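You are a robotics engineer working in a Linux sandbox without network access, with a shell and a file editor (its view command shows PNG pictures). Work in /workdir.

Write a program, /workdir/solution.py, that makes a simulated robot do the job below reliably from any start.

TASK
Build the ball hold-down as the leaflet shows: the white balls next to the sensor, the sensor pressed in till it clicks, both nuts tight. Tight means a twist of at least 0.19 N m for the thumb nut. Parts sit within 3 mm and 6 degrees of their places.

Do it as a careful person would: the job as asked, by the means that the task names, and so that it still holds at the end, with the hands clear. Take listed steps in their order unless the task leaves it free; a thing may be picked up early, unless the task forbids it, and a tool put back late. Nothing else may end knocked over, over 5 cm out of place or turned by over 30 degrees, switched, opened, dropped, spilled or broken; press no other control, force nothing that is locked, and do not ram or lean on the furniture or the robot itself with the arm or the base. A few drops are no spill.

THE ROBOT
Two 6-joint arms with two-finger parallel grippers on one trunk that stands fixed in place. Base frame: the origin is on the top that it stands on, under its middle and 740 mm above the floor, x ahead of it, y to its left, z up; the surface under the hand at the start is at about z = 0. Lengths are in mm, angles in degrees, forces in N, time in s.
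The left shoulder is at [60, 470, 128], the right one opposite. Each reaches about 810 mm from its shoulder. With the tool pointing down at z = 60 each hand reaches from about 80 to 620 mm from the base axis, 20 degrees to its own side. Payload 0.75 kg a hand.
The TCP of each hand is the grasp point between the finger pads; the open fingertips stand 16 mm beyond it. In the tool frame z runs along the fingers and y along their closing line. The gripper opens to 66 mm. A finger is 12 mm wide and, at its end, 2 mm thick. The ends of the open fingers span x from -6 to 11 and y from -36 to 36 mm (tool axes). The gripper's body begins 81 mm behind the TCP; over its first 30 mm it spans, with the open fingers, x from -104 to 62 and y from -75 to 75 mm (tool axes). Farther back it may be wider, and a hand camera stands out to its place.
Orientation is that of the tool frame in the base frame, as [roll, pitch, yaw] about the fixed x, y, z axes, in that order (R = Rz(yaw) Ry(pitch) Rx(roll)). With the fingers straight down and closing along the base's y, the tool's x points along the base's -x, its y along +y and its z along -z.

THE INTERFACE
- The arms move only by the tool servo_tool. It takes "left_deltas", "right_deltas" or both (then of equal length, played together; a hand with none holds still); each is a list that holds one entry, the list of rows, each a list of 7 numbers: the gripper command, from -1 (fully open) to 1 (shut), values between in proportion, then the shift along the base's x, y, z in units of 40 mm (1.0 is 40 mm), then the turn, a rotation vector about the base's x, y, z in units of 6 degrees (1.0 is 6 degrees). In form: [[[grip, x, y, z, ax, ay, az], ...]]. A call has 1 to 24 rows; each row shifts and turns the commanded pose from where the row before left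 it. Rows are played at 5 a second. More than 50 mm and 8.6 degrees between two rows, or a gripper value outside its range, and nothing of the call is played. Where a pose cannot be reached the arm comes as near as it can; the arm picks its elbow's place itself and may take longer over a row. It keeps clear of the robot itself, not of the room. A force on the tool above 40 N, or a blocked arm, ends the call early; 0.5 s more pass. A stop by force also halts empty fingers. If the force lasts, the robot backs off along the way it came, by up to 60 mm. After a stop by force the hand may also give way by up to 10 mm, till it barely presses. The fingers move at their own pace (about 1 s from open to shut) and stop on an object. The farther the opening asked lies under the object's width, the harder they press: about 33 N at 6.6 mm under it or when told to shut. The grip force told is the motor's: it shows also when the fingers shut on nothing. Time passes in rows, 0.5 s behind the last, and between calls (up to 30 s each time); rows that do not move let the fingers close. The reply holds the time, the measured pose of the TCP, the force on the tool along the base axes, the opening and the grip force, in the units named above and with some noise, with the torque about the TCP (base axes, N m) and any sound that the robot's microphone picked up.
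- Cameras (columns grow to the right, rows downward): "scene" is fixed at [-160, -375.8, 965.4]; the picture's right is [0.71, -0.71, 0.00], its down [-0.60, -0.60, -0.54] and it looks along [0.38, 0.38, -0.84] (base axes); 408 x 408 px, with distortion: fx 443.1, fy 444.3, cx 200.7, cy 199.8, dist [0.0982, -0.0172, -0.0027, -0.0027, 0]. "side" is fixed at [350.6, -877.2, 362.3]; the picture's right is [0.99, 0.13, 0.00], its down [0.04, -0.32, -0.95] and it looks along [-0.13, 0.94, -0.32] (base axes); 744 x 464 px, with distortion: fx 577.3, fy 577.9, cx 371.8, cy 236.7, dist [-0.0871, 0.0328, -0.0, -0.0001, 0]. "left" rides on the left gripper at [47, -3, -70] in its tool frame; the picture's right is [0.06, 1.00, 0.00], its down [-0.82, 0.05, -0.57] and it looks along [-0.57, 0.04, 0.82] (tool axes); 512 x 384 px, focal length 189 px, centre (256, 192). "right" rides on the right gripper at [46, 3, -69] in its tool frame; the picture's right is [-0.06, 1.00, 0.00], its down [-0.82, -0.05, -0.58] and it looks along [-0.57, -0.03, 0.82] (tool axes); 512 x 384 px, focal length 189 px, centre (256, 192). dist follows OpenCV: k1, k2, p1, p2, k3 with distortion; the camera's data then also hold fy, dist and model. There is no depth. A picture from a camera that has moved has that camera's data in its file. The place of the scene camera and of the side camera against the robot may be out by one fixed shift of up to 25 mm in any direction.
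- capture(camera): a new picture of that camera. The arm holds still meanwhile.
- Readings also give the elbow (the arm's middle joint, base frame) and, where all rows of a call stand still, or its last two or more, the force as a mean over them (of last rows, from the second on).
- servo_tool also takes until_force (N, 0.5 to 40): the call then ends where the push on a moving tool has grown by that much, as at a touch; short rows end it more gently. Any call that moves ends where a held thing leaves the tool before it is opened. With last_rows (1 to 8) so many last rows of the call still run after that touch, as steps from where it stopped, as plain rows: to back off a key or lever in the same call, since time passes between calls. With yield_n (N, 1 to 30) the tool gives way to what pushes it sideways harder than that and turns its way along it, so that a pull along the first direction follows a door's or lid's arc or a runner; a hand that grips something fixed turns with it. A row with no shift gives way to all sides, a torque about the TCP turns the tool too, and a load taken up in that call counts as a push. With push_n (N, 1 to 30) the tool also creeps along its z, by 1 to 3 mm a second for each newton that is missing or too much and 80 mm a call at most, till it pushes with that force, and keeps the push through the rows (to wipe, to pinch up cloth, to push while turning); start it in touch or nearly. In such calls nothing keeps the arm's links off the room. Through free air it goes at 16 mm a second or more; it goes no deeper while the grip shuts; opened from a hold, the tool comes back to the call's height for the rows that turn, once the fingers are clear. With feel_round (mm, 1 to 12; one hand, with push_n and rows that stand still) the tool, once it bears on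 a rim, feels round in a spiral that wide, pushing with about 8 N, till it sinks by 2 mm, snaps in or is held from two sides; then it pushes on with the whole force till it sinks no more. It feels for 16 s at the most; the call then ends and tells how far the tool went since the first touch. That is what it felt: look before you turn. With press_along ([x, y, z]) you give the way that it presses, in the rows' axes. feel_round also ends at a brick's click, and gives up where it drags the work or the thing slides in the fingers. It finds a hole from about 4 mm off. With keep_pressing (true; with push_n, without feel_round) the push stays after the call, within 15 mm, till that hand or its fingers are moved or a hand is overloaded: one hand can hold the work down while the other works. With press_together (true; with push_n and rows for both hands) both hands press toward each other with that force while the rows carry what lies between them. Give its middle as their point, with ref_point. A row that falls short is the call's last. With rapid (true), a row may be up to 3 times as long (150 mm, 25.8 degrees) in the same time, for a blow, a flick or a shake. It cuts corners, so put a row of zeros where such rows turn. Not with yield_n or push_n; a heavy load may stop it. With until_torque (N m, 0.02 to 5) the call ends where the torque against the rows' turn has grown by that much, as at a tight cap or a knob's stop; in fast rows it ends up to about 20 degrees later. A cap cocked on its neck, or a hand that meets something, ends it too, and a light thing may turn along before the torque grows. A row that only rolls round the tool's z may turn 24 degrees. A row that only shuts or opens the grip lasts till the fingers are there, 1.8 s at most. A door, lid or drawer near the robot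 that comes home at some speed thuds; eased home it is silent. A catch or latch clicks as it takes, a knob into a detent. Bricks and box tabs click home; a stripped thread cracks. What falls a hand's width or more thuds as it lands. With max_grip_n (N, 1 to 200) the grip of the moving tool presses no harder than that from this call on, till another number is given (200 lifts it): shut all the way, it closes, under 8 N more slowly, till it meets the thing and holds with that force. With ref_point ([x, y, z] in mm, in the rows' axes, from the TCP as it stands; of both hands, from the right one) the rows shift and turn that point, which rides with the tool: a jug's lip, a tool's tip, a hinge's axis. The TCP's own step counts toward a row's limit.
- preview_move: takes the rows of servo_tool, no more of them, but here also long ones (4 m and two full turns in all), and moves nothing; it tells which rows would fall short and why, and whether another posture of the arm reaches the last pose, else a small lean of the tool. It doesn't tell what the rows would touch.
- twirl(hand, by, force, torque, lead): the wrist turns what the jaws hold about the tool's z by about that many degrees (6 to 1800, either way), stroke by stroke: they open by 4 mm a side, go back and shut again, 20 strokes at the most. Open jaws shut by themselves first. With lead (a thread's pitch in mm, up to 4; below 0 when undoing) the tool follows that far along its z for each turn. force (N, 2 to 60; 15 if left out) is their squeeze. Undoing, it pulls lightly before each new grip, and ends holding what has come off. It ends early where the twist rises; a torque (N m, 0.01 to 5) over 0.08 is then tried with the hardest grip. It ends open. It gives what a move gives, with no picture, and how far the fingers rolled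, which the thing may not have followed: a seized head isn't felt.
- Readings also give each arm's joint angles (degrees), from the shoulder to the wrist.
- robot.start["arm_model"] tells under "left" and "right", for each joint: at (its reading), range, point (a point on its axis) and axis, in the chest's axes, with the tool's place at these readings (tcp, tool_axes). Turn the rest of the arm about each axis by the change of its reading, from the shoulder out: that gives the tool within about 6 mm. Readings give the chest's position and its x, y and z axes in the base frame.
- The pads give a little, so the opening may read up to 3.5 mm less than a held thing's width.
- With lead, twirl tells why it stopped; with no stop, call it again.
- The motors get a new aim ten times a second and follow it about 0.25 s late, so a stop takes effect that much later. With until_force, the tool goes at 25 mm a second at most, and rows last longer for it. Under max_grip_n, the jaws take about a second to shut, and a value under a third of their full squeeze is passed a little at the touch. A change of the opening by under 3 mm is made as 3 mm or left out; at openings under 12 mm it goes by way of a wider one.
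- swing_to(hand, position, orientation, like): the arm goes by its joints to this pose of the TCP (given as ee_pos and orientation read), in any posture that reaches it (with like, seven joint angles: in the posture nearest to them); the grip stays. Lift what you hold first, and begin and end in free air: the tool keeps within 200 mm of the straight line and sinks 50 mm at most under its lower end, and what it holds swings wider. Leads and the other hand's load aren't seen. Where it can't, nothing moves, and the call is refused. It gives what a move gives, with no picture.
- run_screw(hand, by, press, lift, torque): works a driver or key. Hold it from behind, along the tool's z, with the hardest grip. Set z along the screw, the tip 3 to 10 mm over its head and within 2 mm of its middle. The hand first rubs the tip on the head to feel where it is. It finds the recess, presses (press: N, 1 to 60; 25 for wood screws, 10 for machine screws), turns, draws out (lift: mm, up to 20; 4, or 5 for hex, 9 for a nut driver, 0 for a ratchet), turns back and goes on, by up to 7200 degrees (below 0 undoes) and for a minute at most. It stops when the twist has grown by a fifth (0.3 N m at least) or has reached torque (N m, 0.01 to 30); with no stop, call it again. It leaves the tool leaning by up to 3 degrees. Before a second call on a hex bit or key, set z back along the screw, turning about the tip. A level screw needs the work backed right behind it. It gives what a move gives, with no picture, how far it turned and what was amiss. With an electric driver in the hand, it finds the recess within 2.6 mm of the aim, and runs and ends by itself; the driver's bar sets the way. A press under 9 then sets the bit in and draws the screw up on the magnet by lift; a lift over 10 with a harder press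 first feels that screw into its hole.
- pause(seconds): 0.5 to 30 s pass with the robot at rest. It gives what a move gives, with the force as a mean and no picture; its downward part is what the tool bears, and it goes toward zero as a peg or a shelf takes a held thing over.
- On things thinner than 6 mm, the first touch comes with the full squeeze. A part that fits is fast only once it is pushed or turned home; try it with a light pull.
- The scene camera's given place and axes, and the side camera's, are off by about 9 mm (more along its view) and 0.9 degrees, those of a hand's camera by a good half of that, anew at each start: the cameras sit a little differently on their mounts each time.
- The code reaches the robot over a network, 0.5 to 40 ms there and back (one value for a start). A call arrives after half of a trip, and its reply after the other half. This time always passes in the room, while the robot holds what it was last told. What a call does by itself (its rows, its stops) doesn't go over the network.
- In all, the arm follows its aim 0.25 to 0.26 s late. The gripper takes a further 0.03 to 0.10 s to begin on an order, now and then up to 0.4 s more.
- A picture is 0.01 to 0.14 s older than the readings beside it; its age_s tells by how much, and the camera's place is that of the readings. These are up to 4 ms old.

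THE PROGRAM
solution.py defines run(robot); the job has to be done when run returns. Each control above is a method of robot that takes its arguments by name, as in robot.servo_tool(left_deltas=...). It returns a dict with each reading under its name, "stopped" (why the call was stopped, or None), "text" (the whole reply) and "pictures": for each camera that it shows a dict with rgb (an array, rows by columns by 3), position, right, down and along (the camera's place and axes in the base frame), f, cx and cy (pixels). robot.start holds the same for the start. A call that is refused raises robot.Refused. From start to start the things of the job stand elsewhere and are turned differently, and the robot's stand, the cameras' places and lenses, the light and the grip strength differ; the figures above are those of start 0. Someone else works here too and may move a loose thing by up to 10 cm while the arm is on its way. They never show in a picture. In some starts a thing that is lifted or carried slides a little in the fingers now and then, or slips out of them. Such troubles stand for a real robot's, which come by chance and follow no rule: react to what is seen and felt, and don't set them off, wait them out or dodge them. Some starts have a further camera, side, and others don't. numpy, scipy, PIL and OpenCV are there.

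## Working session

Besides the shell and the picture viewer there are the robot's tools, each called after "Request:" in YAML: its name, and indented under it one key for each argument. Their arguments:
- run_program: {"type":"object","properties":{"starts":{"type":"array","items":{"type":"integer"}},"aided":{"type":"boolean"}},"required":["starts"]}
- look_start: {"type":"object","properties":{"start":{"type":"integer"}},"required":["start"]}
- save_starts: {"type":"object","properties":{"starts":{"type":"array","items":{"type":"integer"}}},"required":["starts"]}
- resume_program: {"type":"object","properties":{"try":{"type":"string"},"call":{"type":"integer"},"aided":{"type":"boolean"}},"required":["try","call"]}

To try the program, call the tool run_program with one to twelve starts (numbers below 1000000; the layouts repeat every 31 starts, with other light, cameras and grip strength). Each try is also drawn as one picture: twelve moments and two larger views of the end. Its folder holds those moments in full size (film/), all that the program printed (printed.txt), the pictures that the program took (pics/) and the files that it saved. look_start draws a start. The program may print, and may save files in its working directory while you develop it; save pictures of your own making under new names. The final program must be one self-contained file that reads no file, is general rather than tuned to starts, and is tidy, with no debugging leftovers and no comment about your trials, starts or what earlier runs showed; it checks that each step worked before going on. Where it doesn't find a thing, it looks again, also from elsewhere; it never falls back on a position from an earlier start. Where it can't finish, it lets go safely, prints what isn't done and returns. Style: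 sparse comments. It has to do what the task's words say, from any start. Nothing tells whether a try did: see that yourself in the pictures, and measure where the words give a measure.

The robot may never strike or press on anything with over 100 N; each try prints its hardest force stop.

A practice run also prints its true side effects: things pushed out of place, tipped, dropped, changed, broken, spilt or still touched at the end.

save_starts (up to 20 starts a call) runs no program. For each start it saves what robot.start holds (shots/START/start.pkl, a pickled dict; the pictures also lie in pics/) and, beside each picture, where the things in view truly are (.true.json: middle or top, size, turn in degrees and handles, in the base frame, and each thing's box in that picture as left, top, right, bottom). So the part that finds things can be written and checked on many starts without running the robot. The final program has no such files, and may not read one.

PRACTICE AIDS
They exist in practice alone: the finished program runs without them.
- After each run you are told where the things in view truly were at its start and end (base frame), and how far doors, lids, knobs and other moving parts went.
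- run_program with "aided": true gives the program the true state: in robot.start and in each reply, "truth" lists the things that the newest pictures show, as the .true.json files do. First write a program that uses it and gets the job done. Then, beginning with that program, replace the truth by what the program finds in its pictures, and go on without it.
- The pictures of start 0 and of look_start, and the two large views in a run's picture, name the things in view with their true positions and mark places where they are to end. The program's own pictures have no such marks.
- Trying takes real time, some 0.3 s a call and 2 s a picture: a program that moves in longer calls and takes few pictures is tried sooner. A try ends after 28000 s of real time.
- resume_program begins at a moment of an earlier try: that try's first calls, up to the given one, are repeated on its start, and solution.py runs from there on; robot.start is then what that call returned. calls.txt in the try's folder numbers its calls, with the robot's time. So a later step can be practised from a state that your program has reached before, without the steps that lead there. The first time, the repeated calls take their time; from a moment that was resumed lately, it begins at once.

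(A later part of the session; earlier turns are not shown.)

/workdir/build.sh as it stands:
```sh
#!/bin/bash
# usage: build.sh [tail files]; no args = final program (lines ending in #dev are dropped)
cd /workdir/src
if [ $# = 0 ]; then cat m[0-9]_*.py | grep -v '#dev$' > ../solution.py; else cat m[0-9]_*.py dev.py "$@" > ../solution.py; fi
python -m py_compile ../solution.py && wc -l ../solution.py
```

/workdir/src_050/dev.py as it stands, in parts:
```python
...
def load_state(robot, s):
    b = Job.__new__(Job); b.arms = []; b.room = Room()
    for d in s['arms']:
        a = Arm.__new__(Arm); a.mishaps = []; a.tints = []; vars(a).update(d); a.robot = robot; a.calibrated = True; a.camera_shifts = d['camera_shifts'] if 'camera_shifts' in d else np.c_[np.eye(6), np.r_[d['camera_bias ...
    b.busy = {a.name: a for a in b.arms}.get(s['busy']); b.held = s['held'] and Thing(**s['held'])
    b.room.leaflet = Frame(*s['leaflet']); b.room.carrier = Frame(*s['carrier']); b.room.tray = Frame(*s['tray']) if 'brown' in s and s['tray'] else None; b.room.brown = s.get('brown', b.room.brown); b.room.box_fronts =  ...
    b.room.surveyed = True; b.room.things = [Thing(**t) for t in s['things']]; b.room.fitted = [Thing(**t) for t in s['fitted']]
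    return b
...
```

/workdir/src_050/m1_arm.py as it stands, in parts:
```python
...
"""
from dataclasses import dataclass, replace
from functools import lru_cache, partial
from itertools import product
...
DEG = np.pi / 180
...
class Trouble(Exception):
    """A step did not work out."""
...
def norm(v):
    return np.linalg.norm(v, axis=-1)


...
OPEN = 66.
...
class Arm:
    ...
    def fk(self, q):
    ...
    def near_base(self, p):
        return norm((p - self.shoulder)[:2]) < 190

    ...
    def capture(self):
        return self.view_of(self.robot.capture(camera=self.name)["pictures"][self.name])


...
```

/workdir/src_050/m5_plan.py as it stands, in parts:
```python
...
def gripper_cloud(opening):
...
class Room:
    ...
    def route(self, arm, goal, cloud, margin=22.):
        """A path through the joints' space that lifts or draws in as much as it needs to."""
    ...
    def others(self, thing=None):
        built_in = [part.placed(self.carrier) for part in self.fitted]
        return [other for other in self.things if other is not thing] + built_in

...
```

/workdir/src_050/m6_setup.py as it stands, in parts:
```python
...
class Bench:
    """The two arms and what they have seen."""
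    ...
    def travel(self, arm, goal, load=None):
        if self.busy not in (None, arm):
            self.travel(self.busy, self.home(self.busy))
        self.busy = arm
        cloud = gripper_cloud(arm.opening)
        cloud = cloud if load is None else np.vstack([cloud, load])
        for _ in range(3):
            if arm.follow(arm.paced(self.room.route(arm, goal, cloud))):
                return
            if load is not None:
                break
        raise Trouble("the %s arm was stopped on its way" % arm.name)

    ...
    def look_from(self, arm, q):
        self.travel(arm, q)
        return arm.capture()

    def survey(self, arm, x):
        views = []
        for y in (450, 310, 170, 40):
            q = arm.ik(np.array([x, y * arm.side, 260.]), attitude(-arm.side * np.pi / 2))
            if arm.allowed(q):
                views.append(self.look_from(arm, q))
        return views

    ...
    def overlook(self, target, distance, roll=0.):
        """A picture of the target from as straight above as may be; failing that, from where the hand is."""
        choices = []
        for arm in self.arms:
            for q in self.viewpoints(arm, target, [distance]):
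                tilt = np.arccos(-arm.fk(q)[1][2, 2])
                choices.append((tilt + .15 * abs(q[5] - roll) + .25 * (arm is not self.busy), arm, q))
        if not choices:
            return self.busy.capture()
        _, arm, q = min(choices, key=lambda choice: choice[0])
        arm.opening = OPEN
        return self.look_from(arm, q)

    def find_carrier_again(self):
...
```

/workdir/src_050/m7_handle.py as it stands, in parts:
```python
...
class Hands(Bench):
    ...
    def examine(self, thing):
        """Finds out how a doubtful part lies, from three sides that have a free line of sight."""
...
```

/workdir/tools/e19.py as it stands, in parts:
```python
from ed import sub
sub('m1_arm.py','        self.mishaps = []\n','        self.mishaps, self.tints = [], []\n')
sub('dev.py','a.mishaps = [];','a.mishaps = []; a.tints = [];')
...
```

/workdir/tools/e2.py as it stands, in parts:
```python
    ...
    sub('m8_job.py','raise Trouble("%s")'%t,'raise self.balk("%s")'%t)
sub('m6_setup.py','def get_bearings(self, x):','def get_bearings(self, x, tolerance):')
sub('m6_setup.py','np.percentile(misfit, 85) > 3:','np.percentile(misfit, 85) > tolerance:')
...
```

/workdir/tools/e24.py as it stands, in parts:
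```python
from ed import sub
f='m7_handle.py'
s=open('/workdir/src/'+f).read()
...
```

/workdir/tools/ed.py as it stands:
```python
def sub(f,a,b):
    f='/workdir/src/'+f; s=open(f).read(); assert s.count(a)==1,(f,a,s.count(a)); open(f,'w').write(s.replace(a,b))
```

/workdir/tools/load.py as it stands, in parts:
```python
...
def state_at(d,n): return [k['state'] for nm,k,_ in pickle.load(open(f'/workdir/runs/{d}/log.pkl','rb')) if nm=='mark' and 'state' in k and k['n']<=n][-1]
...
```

```bash
cd /workdir/tools; cat > e1.py <<'EOF'
from ed import sub
sub('m1_arm.py','from dataclasses import dataclass, replace\n','from contextlib import suppress\nfrom dataclasses import dataclass, replace\n')
sub('m6_setup.py','''    def survey(self, arm, x):
''','''    def looks_from(self, arm, poses, count):
        """Pictures from the first of these joint angles that the arm can get to."""
        views = []
        for q in poses:
            if len(views) < count:
                with suppress(Trouble):
                    views.append(self.look_from(arm, q))
        return views

    def survey(self, arm, x):
''')
sub('m6_setup.py','''        if not choices:
            return self.busy.capture()
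        _, arm, q = min(choices, key=lambda choice: choice[0])
        arm.opening = OPEN
        return self.look_from(arm, q)
''','''        for _, arm, q in sorted(choices, key=lambda choice: choice[0])[:12:3]:
            arm.opening = OPEN
            with suppress(Trouble):
                return self.look_from(arm, q)
        return self.busy.capture()
''')
sub('m7_handle.py','''            for _ in range(3):
                spread = norm(ways[:, None] - (ways[chosen] if chosen else ways.mean(0))).min(1)
                chosen.append(np.argmax(spread * np.clip(free / 10, .2, 1)))
            views = [self.look_from(arm, q[i]) for i in sorted(chosen, key=lambda i: q[i, 5])]
            found = find_stray(views, thing.kind, thing.p, self.room.others(thing))
''','''            merit = np.clip(free / 10, .2, 1) * [.3 if arm.near_base(tcp) else 1 for tcp in p]
            for _ in range(8):
                spread = norm(ways[:, None] - (ways[chosen] if chosen else ways.mean(0))).min(1)
                chosen.append(np.argmax(spread * merit))
            views = self.looks_from(arm, q[sorted(chosen[:3], key=lambda i: q[i, 5]) + chosen[3:]], 3)
            found = views and find_stray(views, thing.kind, thing.p, self.room.others(thing))
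''')
EOF
python e1.py; cat > r2.py <<'EOF'
from load import *
d='050_start232'
for n in (163,150,140):
  b=load_state(None,state_at(d,n)); arm=b.arms[0]
  ts=[t for t in b.room.things if t.kind=='cup']
  print(n,[(t.p,t.doubtful) for t in ts])
  t=ts[0]
  def look(self,arm,g):
    try: self.room.route(arm,g,gripper_cloud(OPEN)); ok=True
    except Trouble: ok=False
    print(arm.name,np.round(g/DEG),np.round(arm.fk(g)[0]),arm.near_base(arm.fk(g)[0]),ok)
    if not ok: raise Trouble('x')
    arm.q=arm.meant=g
    return 1
  Bench.look_from=look
  find_stray=lambda *a:None
  b.examine(t)
  print('overlook',b.overlook(t.p,240.))
EOF
timeout 100 python r2.py; timeout 200 python smoke.py
```

```text
163 [(array([-46.92, 352.44,  17.  ]), True)]
left [-165.  -16.  136.   24.   80.  -97.] [-87. 347. 110.] False False
left [-123.   -3.  124.   -1.   82.  -53.] [-61. 285.  92.] False True
left [-115.  -21.  136.  -16.   75.   52.] [-67. 323. 112.] False True
left [-163.  -25.  141.   19.   71.  -37.] [-95. 357. 107.] False True
[327.91  49.54  26.  ] [1.39 2.16]
[('cover', 1), ('cup', 6), ('nut', 2), ('sensor', 1), ('steel', 4), ('white', 2)] 16
[265.82  48.86  10.95] 90.0
[327.39  48.9   25.79]
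-160.34859403822037
(4, 6)
046_start147 18 ok sweeps [300. 300.] 15s
Traceback (most recent call last):
  File "/workdir/tools/r2.py", line 17, in <module>
    b.examine(t)
    ~~~~~~~~~^^^
  File "<string>", line 1697, in examine
  File "<string>", line 1076, in find_stray
  File "<string>", line 1002, in __init__
AttributeError: 'int' object has no attribute 'C'
```

```bash
cd /workdir; cp -r src src_051; ./build.sh; grep -nE '#dev|\blog\(|\bmark\(|pickle|truth|open\(' solution.py; awk 'length>120' solution.py | wc -l; timeout 60 python -c "import solution; print('ok')"; timeout 60 python -m pyflakes solution.py 2>&1 | head; grep -n '#' solution.py | head -40
```

```text
2210 ../solution.py
356:        tint = np.log(colours[:, 0] / colours[:, 2])
550:    return best_match(np.clip(np.log(light + .05), -.1, .35) * seen, X, plate_pattern, np.arange(0, 180, 4) * DEG)
791:        streaks, yellow = np.log(view.read(view.light, nose) + .1).std(), view.read(view.warm, nose) > .3
806:    return np.log(np.array(shades) + .05).std(0).mean() > .055
0
ok
python3.13: No module named pyflakes
29:# ---------------------------------------------------------------- geometry
80:# ---------------------------------------------------------------- arms
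316:# ---------------------------------------------------------------- pictures
523:# ---------------------------------------------------------------- the carrier, the leaflet and the tray
631:# ---------------------------------------------------------------- the parts
644:# Outlines in each part's own frame: z up as it is built in, the origin where it is gripped.
958:# ---------------------------------------------------------------- parts that may lie any way up
960:# How much of the part's colour shows on each drum, and on the discs (radius, end, share) of its two ends.
1095:# ---------------------------------------------------------------- keeping clear
1317:# ---------------------------------------------------------------- getting to know the place
1451:# ---------------------------------------------------------------- picking up and putting down
1835:# ---------------------------------------------------------------- building the parts in
1979:# ---------------------------------------------------------------- the nuts
2085:# ---------------------------------------------------------------- the job
```

Request:
run_program:
  starts: [232,249,252,254,257,260,263,266,269,272,275,277]

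```text
start 232: the program ran to its end; ended at 922 s after 623 calls; force stops 0; side effects: none; picture: runs/051_start232/film.png
truly, at the start (base frame, mm): ball carrier middle [267.0, -10.0, 31.0], turned -176.0 degrees; ball cup middle [172.0, 314.0, 11.0], turned 26.0 degrees; ball cup middle [261.0, 224.0, 11.0], turned -93.0 degrees; ball cup middle [394.0, 172.0, 11.0], turned 91.0 degrees; ball cup middle [114.0, 148.0, 11.0], turned 114.0 degrees; ball cup middle [20.0, 282.0, 11.0], turned 96.0 degrees; ball cup middle [370.0, 268.0, 11.0], turned -102.0 degrees; steel ball middle [265.0, -264.0, 25.0], turned 8.0 degrees; steel ball middle [356.0, -108.0, 13.0], turned 6.0 degrees; steel ball middle [310.0, -412.0, 13.0], turned -41.0 degrees; steel ball middle [99.0, -195.0, 13.0], turned -27.0 degrees; nylon ball middle [355.0, -170.0, 13.0], turned 156.0 degrees; nylon ball middle [133.0, -335.0, 13.0], turned -25.0 degrees; ball cover middle [466.0, 408.0, 14.0], turned 140.0 degrees; thumb nut middle [457.0, -248.0, 7.0], turned -112.0 degrees; thumb nut middle [403.0, -205.0, 7.0], turned 17.0 degrees
truly, at the end (base frame, mm): ball carrier middle [264.0, -22.0, 31.0], turned -173.0 degrees; ball cup middle [286.0, -46.0, 25.0], turned 129.0 degrees; ball cup middle [280.0, 8.0, 25.0], turned -101.0 degrees; ball cup middle [334.0, 14.0, 25.0], turned 121.0 degrees; ball cup middle [226.0, 1.0, 25.0], turned 45.0 degrees; ball cup middle [339.0, -40.0, 25.0], turned -101.0 degrees; ball cup middle [233.0, -53.0, 25.0], turned -131.0 degrees; steel ball middle [339.0, -40.0, 23.0], turned 19.0 degrees; steel ball middle [334.0, 14.0, 23.0], turned -18.0 degrees; steel ball middle [280.0, 8.0, 23.0], turned 1.0 degrees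; steel ball middle [286.0, -46.0, 23.0], turned -45.0 degrees; nylon ball middle [226.0, 1.0, 23.0], turned -171.0 degrees; nylon ball middle [233.0, -53.0, 23.0], turned 37.0 degrees; ball cover middle [282.0, -19.0, 53.0], turned -173.0 degrees; thumb nut middle [376.0, -9.0, 52.0], turned -165.0 degrees; thumb nut middle [190.0, -30.0, 52.0], turned -37.0 degrees
the right arm was stopped on its way
the sensor clicked home
the left arm was stopped on its way
a nut took a twist of 0.32 N m
a nut took a twist of 0.32 N m
all steps gone through

start 249: the program ran to its end; ended at 958 s after 640 calls; force stops 0; side effects: none; picture: runs/051_start249/film.png
truly, at the start (base frame, mm): ball carrier middle [265.0, 32.0, 31.0], turned -92.0 degrees; ball cup middle [-45.0, 203.0, 11.0], turned -158.0 degrees; ball cup middle [376.0, 97.0, 11.0], turned -93.0 degrees; ball cup middle [120.0, 43.0, 11.0], turned -59.0 degrees; ball cup middle [23.0, 155.0, 11.0], turned -168.0 degrees; ball cup middle [-19.0, 307.0, 11.0], turned 164.0 degrees; ball cup middle [385.0, 175.0, 11.0], turned -153.0 degrees; steel ball middle [278.0, -214.0, 22.0], turned -91.0 degrees; steel ball middle [83.0, -34.0, 13.0], turned 50.0 degrees; steel ball middle [263.0, -347.0, 13.0], turned 8.0 degrees; steel ball middle [139.0, -137.0, 13.0], turned -28.0 degrees; nylon ball middle [279.0, -164.0, 22.0], turned -91.0 degrees; nylon ball middle [86.0, -300.0, 13.0], turned 10.0 degrees; ball cover middle [445.0, 404.0, 14.0], turned 68.0 degrees; thumb nut middle [375.0, -76.0, 7.0], turned -65.0 degrees; thumb nut middle [365.0, -153.0, 7.0], turned 53.0 degrees
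truly, at the end (base frame, mm): ball carrier middle [260.0, 35.0, 31.0], turned -90.0 degrees; ball cup middle [286.0, 109.0, 25.0], turned -145.0 degrees; ball cup middle [287.0, 55.0, 25.0], turned -81.0 degrees; ball cup middle [288.0, 1.0, 25.0], turned -27.0 degrees; ball cup middle [234.0, 0.0, 25.0], turned -134.0 degrees; ball cup middle [232.0, 108.0, 25.0], turned 117.0 degrees; ball cup middle [233.0, 54.0, 25.0], turned -73.0 degrees; steel ball middle [232.0, 108.0, 23.0], turned -91.0 degrees; steel ball middle [286.0, 109.0, 23.0], turned 13.0 degrees; steel ball middle [233.0, 54.0, 23.0], turned 52.0 degrees; steel ball middle [287.0, 55.0, 23.0], turned -45.0 degrees; nylon ball middle [288.0, 1.0, 23.0], turned -96.0 degrees; nylon ball middle [234.0, 0.0, 23.0], turned 40.0 degrees; ball cover middle [260.0, 54.0, 53.0], turned 90.0 degrees; thumb nut middle [259.0, 148.0, 52.0], turned -65.0 degrees; thumb nut middle [261.0, -40.0, 52.0], turned -10.0 degrees
the cup is not where it was seen
the sensor clicked home
a nut took a twist of 0.31 N m
a nut took a twist of 0.32 N m
all steps gone through

start 252: the program ran to its end; ended at 921 s after 629 calls; force stops 0; side effects: none; picture: runs/051_start252/film.png
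truly, at the start (base frame, mm): ball carrier middle [310.0, -5.0, 31.0], turned -90.0 degrees; ball cup middle [110.0, 75.0, 11.0], turned 82.0 degrees; ball cup middle [405.0, -31.0, 11.0], turned -62.0 degrees; ball cup middle [211.0, 46.0, 11.0], turned -22.0 degrees; ball cup middle [140.0, 289.0, 11.0], turned -66.0 degrees; ball cup middle [169.0, 368.0, 11.0], turned -18.0 degrees; ball cup middle [274.0, 468.0, 11.0], turned 97.0 degrees; steel ball middle [267.0, -265.0, 25.0], turned 122.0 degrees; steel ball middle [253.0, -185.0, 13.0], turned -94.0 degrees; steel ball middle [276.0, -353.0, 25.0], turned -1.0 degrees; steel ball middle [242.0, -314.0, 22.0], turned -69.0 degrees; nylon ball middle [417.0, -88.0, 13.0], turned -11.0 degrees; nylon ball middle [141.0, -287.0, 13.0], turned 162.0 degrees; ball cover middle [464.0, 362.0, 14.0], turned -89.0 degrees; thumb nut middle [404.0, -173.0, 7.0], turned -68.0 degrees; thumb nut middle [399.0, -246.0, 7.0], turned 32.0 degrees
truly, at the end (base frame, mm): ball carrier middle [302.0, -3.0, 31.0], turned -88.0 degrees; ball cup middle [329.0, 17.0, 25.0], turned 63.0 degrees; ball cup middle [277.0, -38.0, 25.0], turned 41.0 degrees; ball cup middle [330.0, -36.0, 25.0], turned 20.0 degrees; ball cup middle [327.0, 71.0, 25.0], turned -43.0 degrees; ball cup middle [273.0, 69.0, 25.0], turned -117.0 degrees; ball cup middle [275.0, 16.0, 25.0], turned 77.0 degrees; steel ball middle [275.0, 16.0, 23.0], turned 120.0 degrees; steel ball middle [329.0, 17.0, 23.0], turned -132.0 degrees; steel ball middle [273.0, 69.0, 23.0], turned 78.0 degrees; steel ball middle [327.0, 71.0, 23.0], turned -40.0 degrees; nylon ball middle [277.0, -38.0, 23.0], turned 10.0 degrees; ball cover middle [301.0, 17.0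, 54.0], turned -88.0 degrees; thumb nut middle [305.0, -77.0, 52.0], turned -117.0 degrees; thumb nut middle [299.0, 110.0, 52.0], turned 55.0 degrees; card sensor middle [306.0, -111.0, 27.0], turned 131.0 degrees
the sensor clicked home
a nut took a twist of 0.22 N m
a nut took a twist of 0.25 N m
all steps gone through

start 254: the program ran to its end; ended at 893 s after 579 calls; force stops 0; side effects: none; picture: runs/051_start254/film.png
truly, at the start (base frame, mm): ball carrier middle [325.0, -3.0, 31.0], turned -1.0 degrees; ball cup middle [225.0, 317.0, 11.0], turned 27.0 degrees; ball cup middle [169.0, 203.0, 11.0], turned -132.0 degrees; ball cup middle [288.0, 123.0, 11.0], turned -163.0 degrees; ball cup middle [127.0, 51.0, 11.0], turned -37.0 degrees; ball cup middle [52.0, 199.0, 11.0], turned 136.0 degrees; ball cup middle [349.0, 268.0, 11.0], turned -28.0 degrees; steel ball middle [294.0, -297.0, 22.0], turned -92.0 degrees; steel ball middle [216.0, -102.0, 13.0], turned -21.0 degrees; steel ball middle [292.0, -347.0, 22.0], turned -92.0 degrees; steel ball middle [244.0, -295.0, 22.0], turned -92.0 degrees; nylon ball middle [160.0, -143.0, 13.0], turned 44.0 degrees; nylon ball middle [87.0, -287.0, 13.0], turned -34.0 degrees; ball cover middle [506.0, 381.0, 14.0], turned 121.0 degrees; thumb nut middle [421.0, -219.0, 7.0], turned -119.0 degrees; thumb nut middle [483.0, -267.0, 7.0], turned 33.0 degrees
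truly, at the end (base frame, mm): ball carrier middle [325.0, -8.0, 31.0], turned -4.0 degrees; ball cup middle [362.0, 17.0, 25.0], turned 56.0 degrees; ball cup middle [250.0, -30.0, 25.0], turned -70.0 degrees; ball cup middle [358.0, -37.0, 25.0], turned -145.0 degrees; ball cup middle [304.0, -34.0, 25.0], turned -23.0 degrees; ball cup middle [308.0, 20.0, 25.0], turned 144.0 degrees; ball cup middle [254.0, 24.0, 25.0], turned -131.0 degrees; steel ball middle [254.0, 24.0, 23.0], turned -134.0 degrees; steel ball middle [304.0, -34.0, 23.0], turned -42.0 degrees; steel ball middle [308.0, 20.0, 23.0], turned -51.0 degrees; steel ball middle [250.0, -30.0, 23.0], turned 26.0 degrees; nylon ball middle [358.0, -37.0, 23.0], turned 11.0 degrees; nylon ball middle [362.0, 17.0, 23.0], turned -72.0 degrees; ball cover middle [306.0, -7.0, 53.0], turned 176.0 degrees; thumb nut middle [212.0, 0.0, 52.0], turned -75.0 degrees; thumb nut middle [400.0, -13.0, 52.0], turned -3.0 degrees
the sensor clicked home
the right arm was stopped on its way
a nut took a twist of 0.36 N m
a nut took a twist of 0.35 N m
all steps gone through

start 257: the program ran to its end; ended at 925 s after 608 calls; force stops 0; side effects: none; picture: runs/051_start257/film.png
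truly, at the start (base frame, mm): ball carrier middle [292.0, 57.0, 31.0], turned -94.0 degrees; ball cup middle [425.0, 56.0, 11.0], turned -13.0 degrees; ball cup middle [212.0, 375.0, 11.0], turned -121.0 degrees; ball cup middle [109.0, 78.0, 11.0], turned 102.0 degrees; ball cup middle [166.0, -52.0, 11.0], turned -155.0 degrees; ball cup middle [309.0, 257.0, 11.0], turned 26.0 degrees; ball cup middle [427.0, 211.0, 11.0], turned 34.0 degrees; steel ball middle [168.0, -280.0, 22.0], turned -111.0 degrees; steel ball middle [144.0, -227.0, 25.0], turned 169.0 degrees; steel ball middle [385.0, -388.0, 13.0], turned -124.0 degrees; steel ball middle [121.0, -261.0, 22.0], turned -111.0 degrees; nylon ball middle [387.0, -172.0, 13.0], turned -178.0 degrees; nylon ball middle [103.0, -308.0, 22.0], turned -111.0 degrees; ball cover middle [409.0, 410.0, 14.0], turned -14.0 degrees; thumb nut middle [449.0, -65.0, 7.0], turned 11.0 degrees; thumb nut middle [369.0, -333.0, 7.0], turned -5.0 degrees
truly, at the end (base frame, mm): ball carrier middle [288.0, 56.0, 31.0], turned -96.0 degrees; ball cup middle [269.0, 132.0, 25.0], turned -74.0 degrees; ball cup middle [317.0, 72.0, 25.0], turned -141.0 degrees; ball cup middle [263.0, 78.0, 25.0], turned 82.0 degrees; ball cup middle [257.0, 25.0, 25.0], turned -127.0 degrees; ball cup middle [323.0, 126.0, 25.0], turned 33.0 degrees; ball cup middle [311.0, 18.0, 25.0], turned 132.0 degrees; steel ball middle [317.0, 72.0, 23.0], turned -43.0 degrees; steel ball middle [269.0, 132.0, 23.0], turned 164.0 degrees; steel ball middle [263.0, 78.0, 23.0], turned -83.0 degrees; steel ball middle [323.0, 126.0, 23.0], turned -89.0 degrees; nylon ball middle [257.0, 25.0, 23.0], turned -119.0 degrees; nylon ball middle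 [311.0, 18.0, 23.0], turned -134.0 degrees; ball cover middle [290.0, 76.0, 53.0], turned -96.0 degrees; thumb nut middle [300.0, 169.0, 52.0], turned 131.0 degrees; thumb nut middle [280.0, -18.0, 52.0], turned -2.0 degrees
the sensor clicked home
the nut has turned between the fingers
a nut took a twist of 0.28 N m
a nut took a twist of 0.27 N m
all steps gone through

start 260: the program ran to its end; ended at 1066 s after 751 calls; force stops 0; side effects: none; picture: runs/051_start260/film.png
truly, at the start (base frame, mm): ball carrier middle [386.0, 15.0, 31.0], turned 105.0 degrees; ball cup middle [106.0, 341.0, 11.0], turned -65.0 degrees; ball cup middle [242.0, 216.0, 11.0], turned -11.0 degrees; ball cup middle [141.0, 1.0, 11.0], turned -131.0 degrees; ball cup middle [213.0, 305.0, 11.0], turned -130.0 degrees; ball cup middle [272.0, 415.0, 11.0], turned 85.0 degrees; ball cup middle [218.0, 134.0, 11.0], turned 3.0 degrees; steel ball middle [367.0, -185.0, 13.0], turned 75.0 degrees; steel ball middle [241.0, -40.0, 13.0], turned 15.0 degrees; steel ball middle [278.0, -343.0, 25.0], turned 162.0 degrees; steel ball middle [219.0, -280.0, 22.0], turned -82.0 degrees; nylon ball middle [256.0, -108.0, 13.0], turned -135.0 degrees; nylon ball middle [226.0, -329.0, 22.0], turned -82.0 degrees; ball cover middle [419.0, 333.0, 14.0], turned -91.0 degrees; thumb nut middle [348.0, -249.0, 7.0], turned 90.0 degrees; thumb nut middle [444.0, -168.0, 7.0], turned -172.0 degrees
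truly, at the end (base frame, mm): ball carrier middle [388.0, 16.0, 31.0], turned 108.0 degrees; ball cup middle [436.0, -45.0, 25.0], turned -87.0 degrees; ball cup middle [420.0, 6.0, 25.0], turned 9.0 degrees; ball cup middle [384.0, -62.0, 25.0], turned -108.0 degrees; ball cup middle [351.0, 41.0, 25.0], turned -156.0 degrees; ball cup middle [403.0, 57.0, 25.0], turned 97.0 degrees; ball cup middle [368.0, -11.0, 25.0], turned 8.0 degrees; steel ball middle [368.0, -11.0, 23.0], turned 76.0 degrees; steel ball middle [384.0, -62.0, 23.0], turned 38.0 degrees; steel ball middle [436.0, -45.0, 23.0], turned -120.0 degrees; steel ball middle [420.0, 6.0, 23.0], turned -95.0 degrees; nylon ball middle [403.0, 57.0, 23.0], turned -135.0 degrees; nylon ball middle [351.0, 41.0, 23.0], turned -59.0 degrees; ball cover middle [393.0, -2.0, 54.0], turned -72.0 degrees; thumb nut middle [422.0, -92.0, 52.0], turned 101.0 degrees; thumb nut middle [365.0, 87.0, 52.0], turned -128.0 degrees
the sensor clicked home
a nut took a twist of 0.26 N m
a nut took a twist of 0.24 N m
all steps gone through

start 263: the program ran to its end; ended at 873 s after 599 calls; force stops 0; side effects: none; picture: runs/051_start263/film.png
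truly, at the start (base frame, mm): ball carrier middle [267.0, -10.0, 31.0], turned -176.0 degrees; ball cup middle [172.0, 314.0, 11.0], turned 26.0 degrees; ball cup middle [261.0, 224.0, 11.0], turned -93.0 degrees; ball cup middle [394.0, 172.0, 11.0], turned 91.0 degrees; ball cup middle [114.0, 148.0, 11.0], turned 114.0 degrees; ball cup middle [20.0, 282.0, 11.0], turned 96.0 degrees; ball cup middle [370.0, 268.0, 11.0], turned -102.0 degrees; steel ball middle [265.0, -264.0, 25.0], turned 8.0 degrees; steel ball middle [356.0, -108.0, 13.0], turned 6.0 degrees; steel ball middle [310.0, -412.0, 13.0], turned -41.0 degrees; steel ball middle [99.0, -195.0, 13.0], turned -27.0 degrees; nylon ball middle [355.0, -170.0, 13.0], turned 156.0 degrees; nylon ball middle [133.0, -335.0, 13.0], turned -25.0 degrees; ball cover middle [466.0, 408.0, 14.0], turned 140.0 degrees; thumb nut middle [457.0, -248.0, 7.0], turned -112.0 degrees; thumb nut middle [403.0, -205.0, 7.0], turned 17.0 degrees
truly, at the end (base frame, mm): ball carrier middle [265.0, -14.0, 31.0], turned -176.0 degrees; ball cup middle [287.0, -40.0, 25.0], turned 123.0 degrees; ball cup middle [283.0, 14.0, 25.0], turned -103.0 degrees; ball cup middle [337.0, 18.0, 25.0], turned 119.0 degrees; ball cup middle [229.0, 10.0, 25.0], turned 44.0 degrees; ball cup middle [340.0, -36.0, 25.0], turned -105.0 degrees; ball cup middle [232.0, -44.0, 25.0], turned -133.0 degrees; steel ball middle [340.0, -36.0, 23.0], turned 7.0 degrees; steel ball middle [337.0, 18.0, 23.0], turned -16.0 degrees; steel ball middle [283.0, 14.0, 23.0], turned 1.0 degrees; steel ball middle [287.0, -40.0, 23.0], turned -53.0 degrees; nylon ball middle [229.0, 10.0, 23.0], turned -162.0 degrees; nylon ball middle [232.0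, -44.0, 23.0], turned 32.0 degrees; ball cover middle [284.0, -13.0, 53.0], turned -176.0 degrees; thumb nut middle [378.0, -6.0, 52.0], turned -102.0 degrees; thumb nut middle [191.0, -19.0, 52.0], turned 36.0 degrees
the sensor clicked home
a nut took a twist of 0.27 N m
a nut took a twist of 0.31 N m
all steps gone through

start 266: the program ran to its end; ended at 934 s after 575 calls; force stops 0; side effects: none; picture: runs/051_start266/film.png
truly, at the start (base frame, mm): ball carrier middle [318.0, -19.0, 31.0], turned -88.0 degrees; ball cup middle [228.0, 215.0, 11.0], turned 85.0 degrees; ball cup middle [296.0, 184.0, 11.0], turned 83.0 degrees; ball cup middle [159.0, 169.0, 11.0], turned -127.0 degrees; ball cup middle [168.0, 300.0, 11.0], turned -175.0 degrees; ball cup middle [541.0, 250.0, 11.0], turned 109.0 degrees; ball cup middle [158.0, -48.0, 11.0], turned 5.0 degrees; steel ball middle [290.0, -270.0, 22.0], turned -90.0 degrees; steel ball middle [164.0, -118.0, 13.0], turned -73.0 degrees; steel ball middle [290.0, -320.0, 22.0], turned -90.0 degrees; steel ball middle [74.0, -198.0, 13.0], turned 42.0 degrees; nylon ball middle [276.0, -143.0, 13.0], turned 95.0 degrees; nylon ball middle [234.0, -312.0, 25.0], turned 38.0 degrees; ball cover middle [395.0, 290.0, 14.0], turned -90.0 degrees; thumb nut middle [409.0, -77.0, 7.0], turned 31.0 degrees; thumb nut middle [508.0, -293.0, 7.0], turned -63.0 degrees
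truly, at the end (base frame, mm): ball carrier middle [311.0, -17.0, 31.0], turned -86.0 degrees; ball cup middle [286.0, -54.0, 25.0], turned 77.0 degrees; ball cup middle [278.0, 54.0, 25.0], turned -16.0 degrees; ball cup middle [337.0, 4.0, 25.0], turned -97.0 degrees; ball cup middle [332.0, 58.0, 25.0], turned 167.0 degrees; ball cup middle [340.0, -50.0, 25.0], turned 120.0 degrees; ball cup middle [282.0, 0.0, 25.0], turned -13.0 degrees; steel ball middle [278.0, 54.0, 23.0], turned -109.0 degrees; steel ball middle [282.0, 0.0, 23.0], turned -92.0 degrees; steel ball middle [332.0, 58.0, 23.0], turned -29.0 degrees; steel ball middle [337.0, 4.0, 23.0], turned 16.0 degrees; nylon ball middle [286.0, -54.0, 23.0], turned 156.0 degrees; nylon ball middle [340.0, -50.0, 23.0], turned 59.0 degrees; ball cover middle [309.0, 2.0, 53.0], turned -86.0 degrees; thumb nut middle [316.0, -92.0, 52.0], turned 76.0 degrees; thumb nut middle [302.0, 96.0, 52.0], turned -85.0 degrees
the sensor clicked home
the cover is not in the hand
a nut took a twist of 0.31 N m
a nut took a twist of 0.29 N m
all steps gone through

start 269: the program ran to its end; ended at 959 s after 656 calls; force stops 0; side effects: none; picture: runs/051_start269/film.png
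truly, at the start (base frame, mm): ball carrier middle [337.0, -8.0, 31.0], turned 52.0 degrees; ball cup middle [117.0, 9.0, 11.0], turned 164.0 degrees; ball cup middle [420.0, 173.0, 11.0], turned 26.0 degrees; ball cup middle [120.0, 202.0, 11.0], turned -162.0 degrees; ball cup middle [118.0, 319.0, 11.0], turned 139.0 degrees; ball cup middle [255.0, 391.0, 11.0], turned -88.0 degrees; ball cup middle [263.0, 285.0, 11.0], turned 153.0 degrees; steel ball middle [183.0, -256.0, 22.0], turned -69.0 degrees; steel ball middle [118.0, -227.0, 22.0], turned -69.0 degrees; steel ball middle [297.0, -354.0, 13.0], turned 86.0 degrees; steel ball middle [136.0, -274.0, 22.0], turned -69.0 degrees; nylon ball middle [177.0, -215.0, 25.0], turned -145.0 degrees; nylon ball middle [268.0, -302.0, 13.0], turned -64.0 degrees; ball cover middle [562.0, 315.0, 14.0], turned -3.0 degrees; thumb nut middle [332.0, -177.0, 7.0], turned 93.0 degrees; thumb nut middle [350.0, -281.0, 7.0], turned 62.0 degrees
truly, at the end (base frame, mm): ball carrier middle [335.0, -10.0, 31.0], turned 53.0 degrees; ball cup middle [302.0, -9.0, 25.0], turned -145.0 degrees; ball cup middle [345.0, -42.0, 25.0], turned -12.0 degrees; ball cup middle [269.0, -52.0, 25.0], turned 180.0 degrees; ball cup middle [312.0, -85.0, 25.0], turned -61.0 degrees; ball cup middle [334.0, 34.0, 25.0], turned 164.0 degrees; ball cup middle [377.0, 1.0, 25.0], turned 132.0 degrees; steel ball middle [312.0, -85.0, 23.0], turned -137.0 degrees; steel ball middle [345.0, -42.0, 23.0], turned -106.0 degrees; steel ball middle [302.0, -9.0, 23.0], turned -173.0 degrees; steel ball middle [269.0, -52.0, 23.0], turned -30.0 degrees; nylon ball middle [377.0, 1.0, 23.0], turned -142.0 degrees; nylon ball middle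 [334.0, 34.0, 23.0], turned -22.0 degrees; ball cover middle [323.0, -26.0, 54.0], turned -127.0 degrees; thumb nut middle [380.0, 49.0, 52.0], turned 69.0 degrees; thumb nut middle [266.0, -101.0, 52.0], turned 97.0 degrees
the sensor clicked home
the nut is not where it was seen
a nut took a twist of 0.26 N m
a nut took a twist of 0.27 N m
all steps gone through

start 272: the program ran to its end; ended at 1076 s after 718 calls; force stops 0; side effects: none; picture: runs/051_start272/film.png
truly, at the start (base frame, mm): ball carrier middle [275.0, 123.0, 31.0], turned 19.0 degrees; ball cup middle [200.0, 265.0, 11.0], turned -87.0 degrees; ball cup middle [262.0, 305.0, 11.0], turned 98.0 degrees; ball cup middle [134.0, -19.0, 11.0], turned -88.0 degrees; ball cup middle [206.0, 419.0, 11.0], turned -63.0 degrees; ball cup middle [84.0, 242.0, 11.0], turned -108.0 degrees; ball cup middle [83.0, 337.0, 11.0], turned -7.0 degrees; steel ball middle [205.0, -214.0, 22.0], turned -91.0 degrees; steel ball middle [191.0, -44.0, 13.0], turned 67.0 degrees; steel ball middle [225.0, -264.0, 25.0], turned -22.0 degrees; steel ball middle [155.0, -214.0, 22.0], turned -91.0 degrees; nylon ball middle [221.0, -171.0, 25.0], turned -93.0 degrees; nylon ball middle [294.0, -309.0, 13.0], turned 61.0 degrees; ball cover middle [378.0, 443.0, 14.0], turned 71.0 degrees; thumb nut middle [315.0, -237.0, 7.0], turned 62.0 degrees; thumb nut middle [364.0, -117.0, 7.0], turned 124.0 degrees
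truly, at the end (base frame, mm): ball carrier middle [271.0, 133.0, 31.0], turned 22.0 degrees; ball cup middle [293.0, 170.0, 25.0], turned -25.0 degrees; ball cup middle [263.0, 100.0, 25.0], turned 41.0 degrees; ball cup middle [213.0, 80.0, 25.0], turned -50.0 degrees; ball cup middle [193.0, 131.0, 25.0], turned -148.0 degrees; ball cup middle [243.0, 151.0, 25.0], turned -86.0 degrees; ball cup middle [314.0, 120.0, 25.0], turned -54.0 degrees; steel ball middle [193.0, 131.0, 23.0], turned -85.0 degrees; steel ball middle [243.0, 151.0, 23.0], turned 89.0 degrees; steel ball middle [213.0, 80.0, 23.0], turned -36.0 degrees; steel ball middle [263.0, 100.0, 23.0], turned -116.0 degrees; nylon ball middle [314.0, 120.0, 23.0], turned -85.0 degrees; nylon ball middle [293.0, 170.0, 23.0], turned 33.0 degrees; ball cover middle [253.0, 126.0, 54.0], turned 22.0 degrees; thumb nut middle [166.0, 91.0, 52.0], turned 86.0 degrees; thumb nut middle [341.0, 160.0, 52.0], turned -93.0 degrees
the sensor clicked home
the nut is not seen between the fingers
a nut took a twist of 0.29 N m
a nut took a twist of 0.27 N m
all steps gone through

start 275: the program ran to its end; ended at 978 s after 611 calls; force stops 0; side effects: none; picture: runs/051_start275/film.png
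truly, at the start (base frame, mm): ball carrier middle [310.0, 68.0, 31.0], turned 83.0 degrees; ball cup middle [232.0, 345.0, 11.0], turned -177.0 degrees; ball cup middle [175.0, 77.0, 11.0], turned 10.0 degrees; ball cup middle [340.0, 261.0, 11.0], turned -28.0 degrees; ball cup middle [93.0, 100.0, 11.0], turned -20.0 degrees; ball cup middle [451.0, 197.0, 11.0], turned -103.0 degrees; ball cup middle [171.0, 237.0, 11.0], turned 11.0 degrees; steel ball middle [413.0, -165.0, 13.0], turned -165.0 degrees; steel ball middle [90.0, -116.0, 13.0], turned -176.0 degrees; steel ball middle [160.0, -234.0, 13.0], turned 163.0 degrees; steel ball middle [235.0, -233.0, 25.0], turned 14.0 degrees; nylon ball middle [366.0, -112.0, 13.0], turned -81.0 degrees; nylon ball middle [214.0, -357.0, 13.0], turned -53.0 degrees; ball cover middle [369.0, 485.0, 14.0], turned 43.0 degrees; thumb nut middle [229.0, -98.0, 7.0], turned 41.0 degrees; thumb nut middle [435.0, -104.0, 7.0], turned -25.0 degrees
truly, at the end (base frame, mm): ball carrier middle [299.0, 68.0, 31.0], turned 81.0 degrees; ball cup middle [269.0, 52.0, 25.0], turned 158.0 degrees; ball cup middle [331.0, 97.0, 25.0], turned 7.0 degrees; ball cup middle [322.0, 44.0, 25.0], turned -13.0 degrees; ball cup middle [314.0, -9.0, 25.0], turned -120.0 degrees; ball cup middle [277.0, 106.0, 25.0], turned -151.0 degrees; ball cup middle [261.0, -1.0, 25.0], turned -8.0 degrees; steel ball middle [322.0, 44.0, 23.0], turned 168.0 degrees; steel ball middle [269.0, 52.0, 23.0], turned -167.0 degrees; steel ball middle [314.0, -9.0, 23.0], turned -178.0 degrees; steel ball middle [261.0, -1.0, 23.0], turned 75.0 degrees; nylon ball middle [277.0, 106.0, 23.0], turned -74.0 degrees; nylon ball middle [331.0,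 97.0, 23.0], turned -26.0 degrees; ball cover middle [295.0, 49.0, 53.0], turned -99.0 degrees; thumb nut middle [282.0, -45.0, 52.0], turned -2.0 degrees; thumb nut middle [310.0, 141.0, 52.0], turned 44.0 degrees
the sensor clicked home
the nut is not in the hand
a nut took a twist of 0.37 N m
a nut took a twist of 0.32 N m
all steps gone through

start 277: the program ran to its end; ended at 985 s after 615 calls; force stops 0; side effects: none; picture: runs/051_start277/film.png
truly, at the start (base frame, mm): ball carrier middle [298.0, 12.0, 31.0], turned -69.0 degrees; ball cup middle [94.0, 75.0, 11.0], turned -105.0 degrees; ball cup middle [117.0, -96.0, 11.0], turned 33.0 degrees; ball cup middle [236.0, 200.0, 11.0], turned -109.0 degrees; ball cup middle [212.0, 424.0, 11.0], turned -54.0 degrees; ball cup middle [540.0, 135.0, 11.0], turned -130.0 degrees; ball cup middle [447.0, 110.0, 11.0], turned -42.0 degrees; steel ball middle [290.0, -270.0, 22.0], turned -90.0 degrees; steel ball middle [178.0, -158.0, 13.0], turned 85.0 degrees; steel ball middle [296.0, -334.0, 25.0], turned 148.0 degrees; steel ball middle [126.0, -256.0, 13.0], turned -11.0 degrees; nylon ball middle [422.0, -111.0, 13.0], turned -97.0 degrees; nylon ball middle [174.0, -232.0, 13.0], turned -177.0 degrees; ball cover middle [390.0, 271.0, 14.0], turned -87.0 degrees; thumb nut middle [394.0, -208.0, 7.0], turned 150.0 degrees; thumb nut middle [433.0, -334.0, 7.0], turned -120.0 degrees
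truly, at the end (base frame, mm): ball carrier middle [288.0, 9.0, 31.0], turned -74.0 degrees; ball cup middle [324.0, -17.0, 25.0], turned -80.0 degrees; ball cup middle [257.0, 20.0, 25.0], turned 39.0 degrees; ball cup middle [294.0, 87.0, 25.0], turned -113.0 degrees; ball cup middle [242.0, 72.0, 25.0], turned -148.0 degrees; ball cup middle [271.0, -32.0, 25.0], turned -86.0 degrees; ball cup middle [309.0, 35.0, 25.0], turned 105.0 degrees; steel ball middle [309.0, 35.0, 23.0], turned -111.0 degrees; steel ball middle [257.0, 20.0, 23.0], turned 46.0 degrees; steel ball middle [294.0, 87.0, 23.0], turned -142.0 degrees; steel ball middle [242.0, 72.0, 23.0], turned 24.0 degrees; nylon ball middle [271.0, -32.0, 23.0], turned -161.0 degrees; nylon ball middle [324.0, -17.0, 23.0], turned -134.0 degrees; ball cover middle [282.0, 28.0, 53.0], turned -74.0 degrees; thumb nut middle [309.0, -63.0, 52.0], turned 102.0 degrees; thumb nut middle [257.0, 118.0, 52.0], turned -78.0 degrees
the sensor clicked home
a nut took a twist of 0.31 N m
a nut took a twist of 0.37 N m
all steps gone through
```

```bash
cd /workdir; ls runs/051_start266; ls runs/051_start266/film; for d in runs/051_*; do echo $d $(cat $d/printed.txt | tr '\n' ';' | cut -c1-260); done; grep -h -i "stop" runs/051_start232/calls.txt | head -12 | cut -c1-260; grep -h -i "stop" runs/051_start254/calls.txt | head -8 | cut -c1-260
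```

```text
calls.txt
film
film.png
pics
printed.txt
solution.py
00_0s.png
01_30s.png
02_68s.png
03_128s.png
04_179s.png
05_224s.png
06_313s.png
07_388s.png
08_540s.png
09_670s.png
10_870s.png
11_934s.png
runs/051_start232 the right arm was stopped on its way;the sensor clicked home;the left arm was stopped on its way;a nut took a twist of 0.32 N m;a nut took a twist of 0.32 N m;all steps gone through;
runs/051_start249 the cup is not where it was seen;the sensor clicked home;a nut took a twist of 0.31 N m;a nut took a twist of 0.32 N m;all steps gone through;
runs/051_start252 the sensor clicked home;a nut took a twist of 0.22 N m;a nut took a twist of 0.25 N m;all steps gone through;
runs/051_start254 the sensor clicked home;the right arm was stopped on its way;a nut took a twist of 0.36 N m;a nut took a twist of 0.35 N m;all steps gone through;
runs/051_start257 the sensor clicked home;the nut has turned between the fingers;a nut took a twist of 0.28 N m;a nut took a twist of 0.27 N m;all steps gone through;
runs/051_start260 the sensor clicked home;a nut took a twist of 0.26 N m;a nut took a twist of 0.24 N m;all steps gone through;
runs/051_start263 the sensor clicked home;a nut took a twist of 0.27 N m;a nut took a twist of 0.31 N m;all steps gone through;
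runs/051_start266 the sensor clicked home;the cover is not in the hand;a nut took a twist of 0.31 N m;a nut took a twist of 0.29 N m;all steps gone through;
runs/051_start269 the sensor clicked home;the nut is not where it was seen;a nut took a twist of 0.26 N m;a nut took a twist of 0.27 N m;all steps gone through;
runs/051_start272 the sensor clicked home;the nut is not seen between the fingers;a nut took a twist of 0.29 N m;a nut took a twist of 0.27 N m;all steps gone through;
runs/051_start275 the sensor clicked home;the nut is not in the hand;a nut took a twist of 0.37 N m;a nut took a twist of 0.32 N m;all steps gone through;
runs/051_start277 the sensor clicked home;a nut took a twist of 0.31 N m;a nut took a twist of 0.37 N m;all steps gone through;
```

View /workdir/runs/051_start266/film.png

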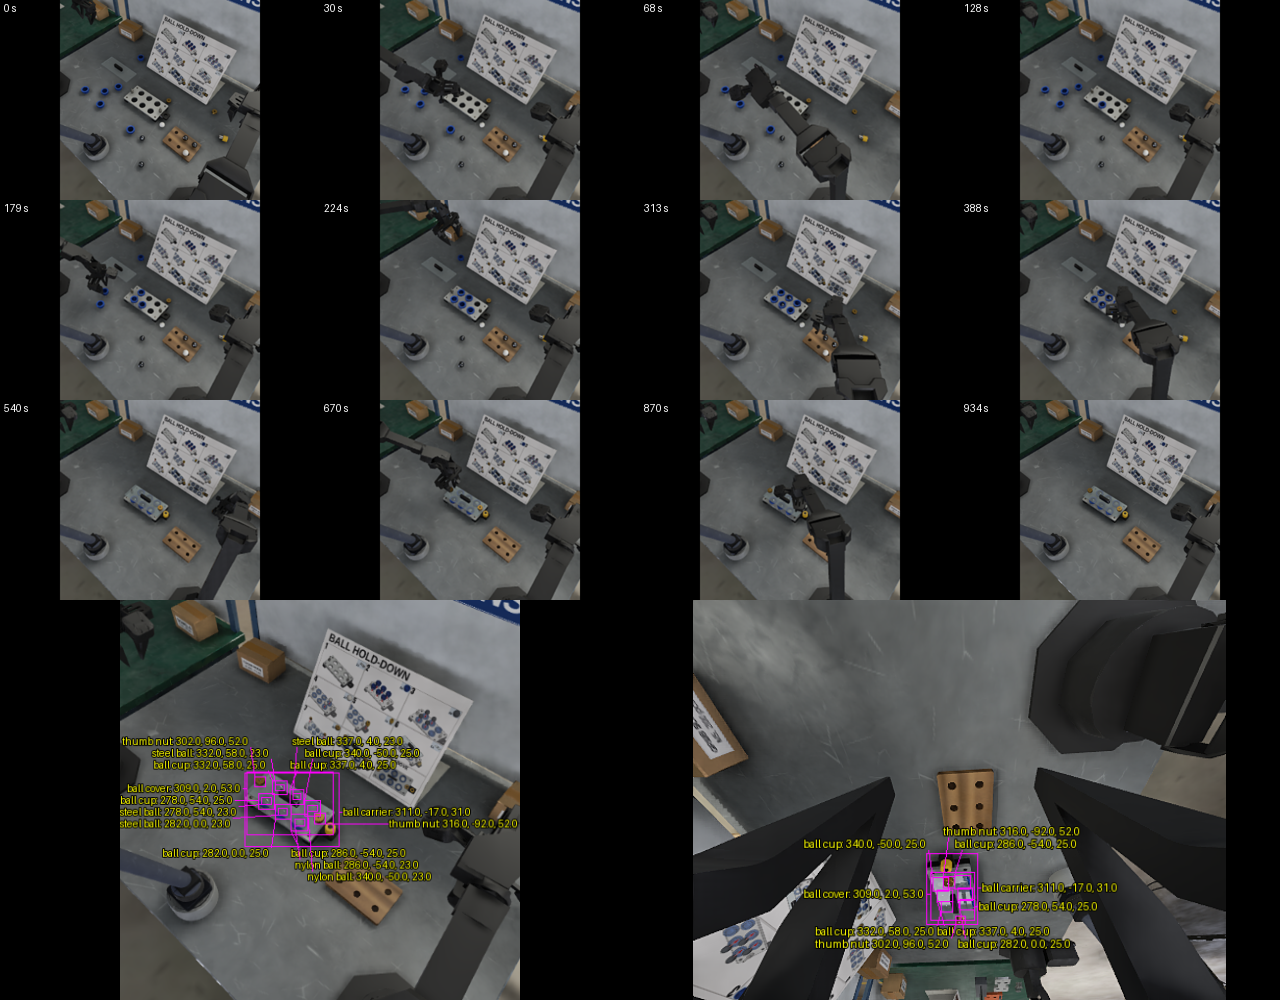

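```bash
cd /workdir; head -5 runs/051_start232/calls.txt | cut -c1-250; wc -l runs/051_start232/calls.txt; ls runs/051_start232/pics | wc -l; ls runs/051_start232/pics | tail -4; cmp runs/051_start232/solution.py solution.py && echo same; sed -n '/def send/,/def follow/p' src/m1_arm.py; grep -v -E "servo_tool|capture" runs/051_start232/calls.txt | head -5 | cut -c1-200
```

```text
1 4.6 s servo_tool
2 5.5 s servo_tool
3 9.2 s servo_tool
4 9.2 s capture
5 10.9 s servo_tool
623 runs/051_start232/calls.txt
224
641_right.json
641_right.png
651_right.json
651_right.png
same
    def send(self, aims, **options):
        """Plays the steps between the given commanded joint angles. Tells whether they all ran."""
        aims = np.array(aims) - self.by_load(SAG, np.array(aims))
        aims += self.command - aims[0]
        rows = self.rows(aims)
        for i in range(0, len(rows), 24):
            self.note(self.robot.servo_tool(**{self.name + "_deltas": [rows[i:i + 24]]}, **options))
            if self.reply["stopped"] or "out of reach" in self.reply["text"]:
                self.rebase()
                return False
        self.command = aims[-1]
        return True

    def rebase(self):
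        """After a stop the motors hold the pose that they have; the next free move tells their command."""
        self.meant, self.slack, self.lost = self.q, np.zeros(6), True
        self.command = self.q - self.offset - self.by_load(SAG, self.q)

    def follow(self, path, touching=False, **options):
49 95.2 s preview_move
67 120.3 s preview_move
86 142.7 s preview_move
102 164.6 s preview_move
117 185.1 s preview_move
```

```bash
cd /workdir; timeout 60 python - <<'EOF'
import cv2,glob,numpy as np,os
ims=[]
for d in sorted(glob.glob('runs/051_*')):
    f=sorted(glob.glob(d+'/film/*.png'))[-1]
    im=cv2.imread(f); h,w=im.shape[:2]
    c=im[int(h*.32):int(h*.72),int(w*.25):int(w*.70)]
    c=cv2.resize(c,(400,356),interpolation=cv2.INTER_CUBIC); c=np.clip(c*1.3,0,255).astype(np.uint8)
    cv2.putText(c,d[-3:],(4,16),0,.6,(0,255,255)); ims.append(c)
cv2.imwrite('/tmp/end.png',np.vstack([np.hstack(ims[i:i+4]) for i in (0,4,8)]))
print(h,w)
EOF
```

```text
400 640
```

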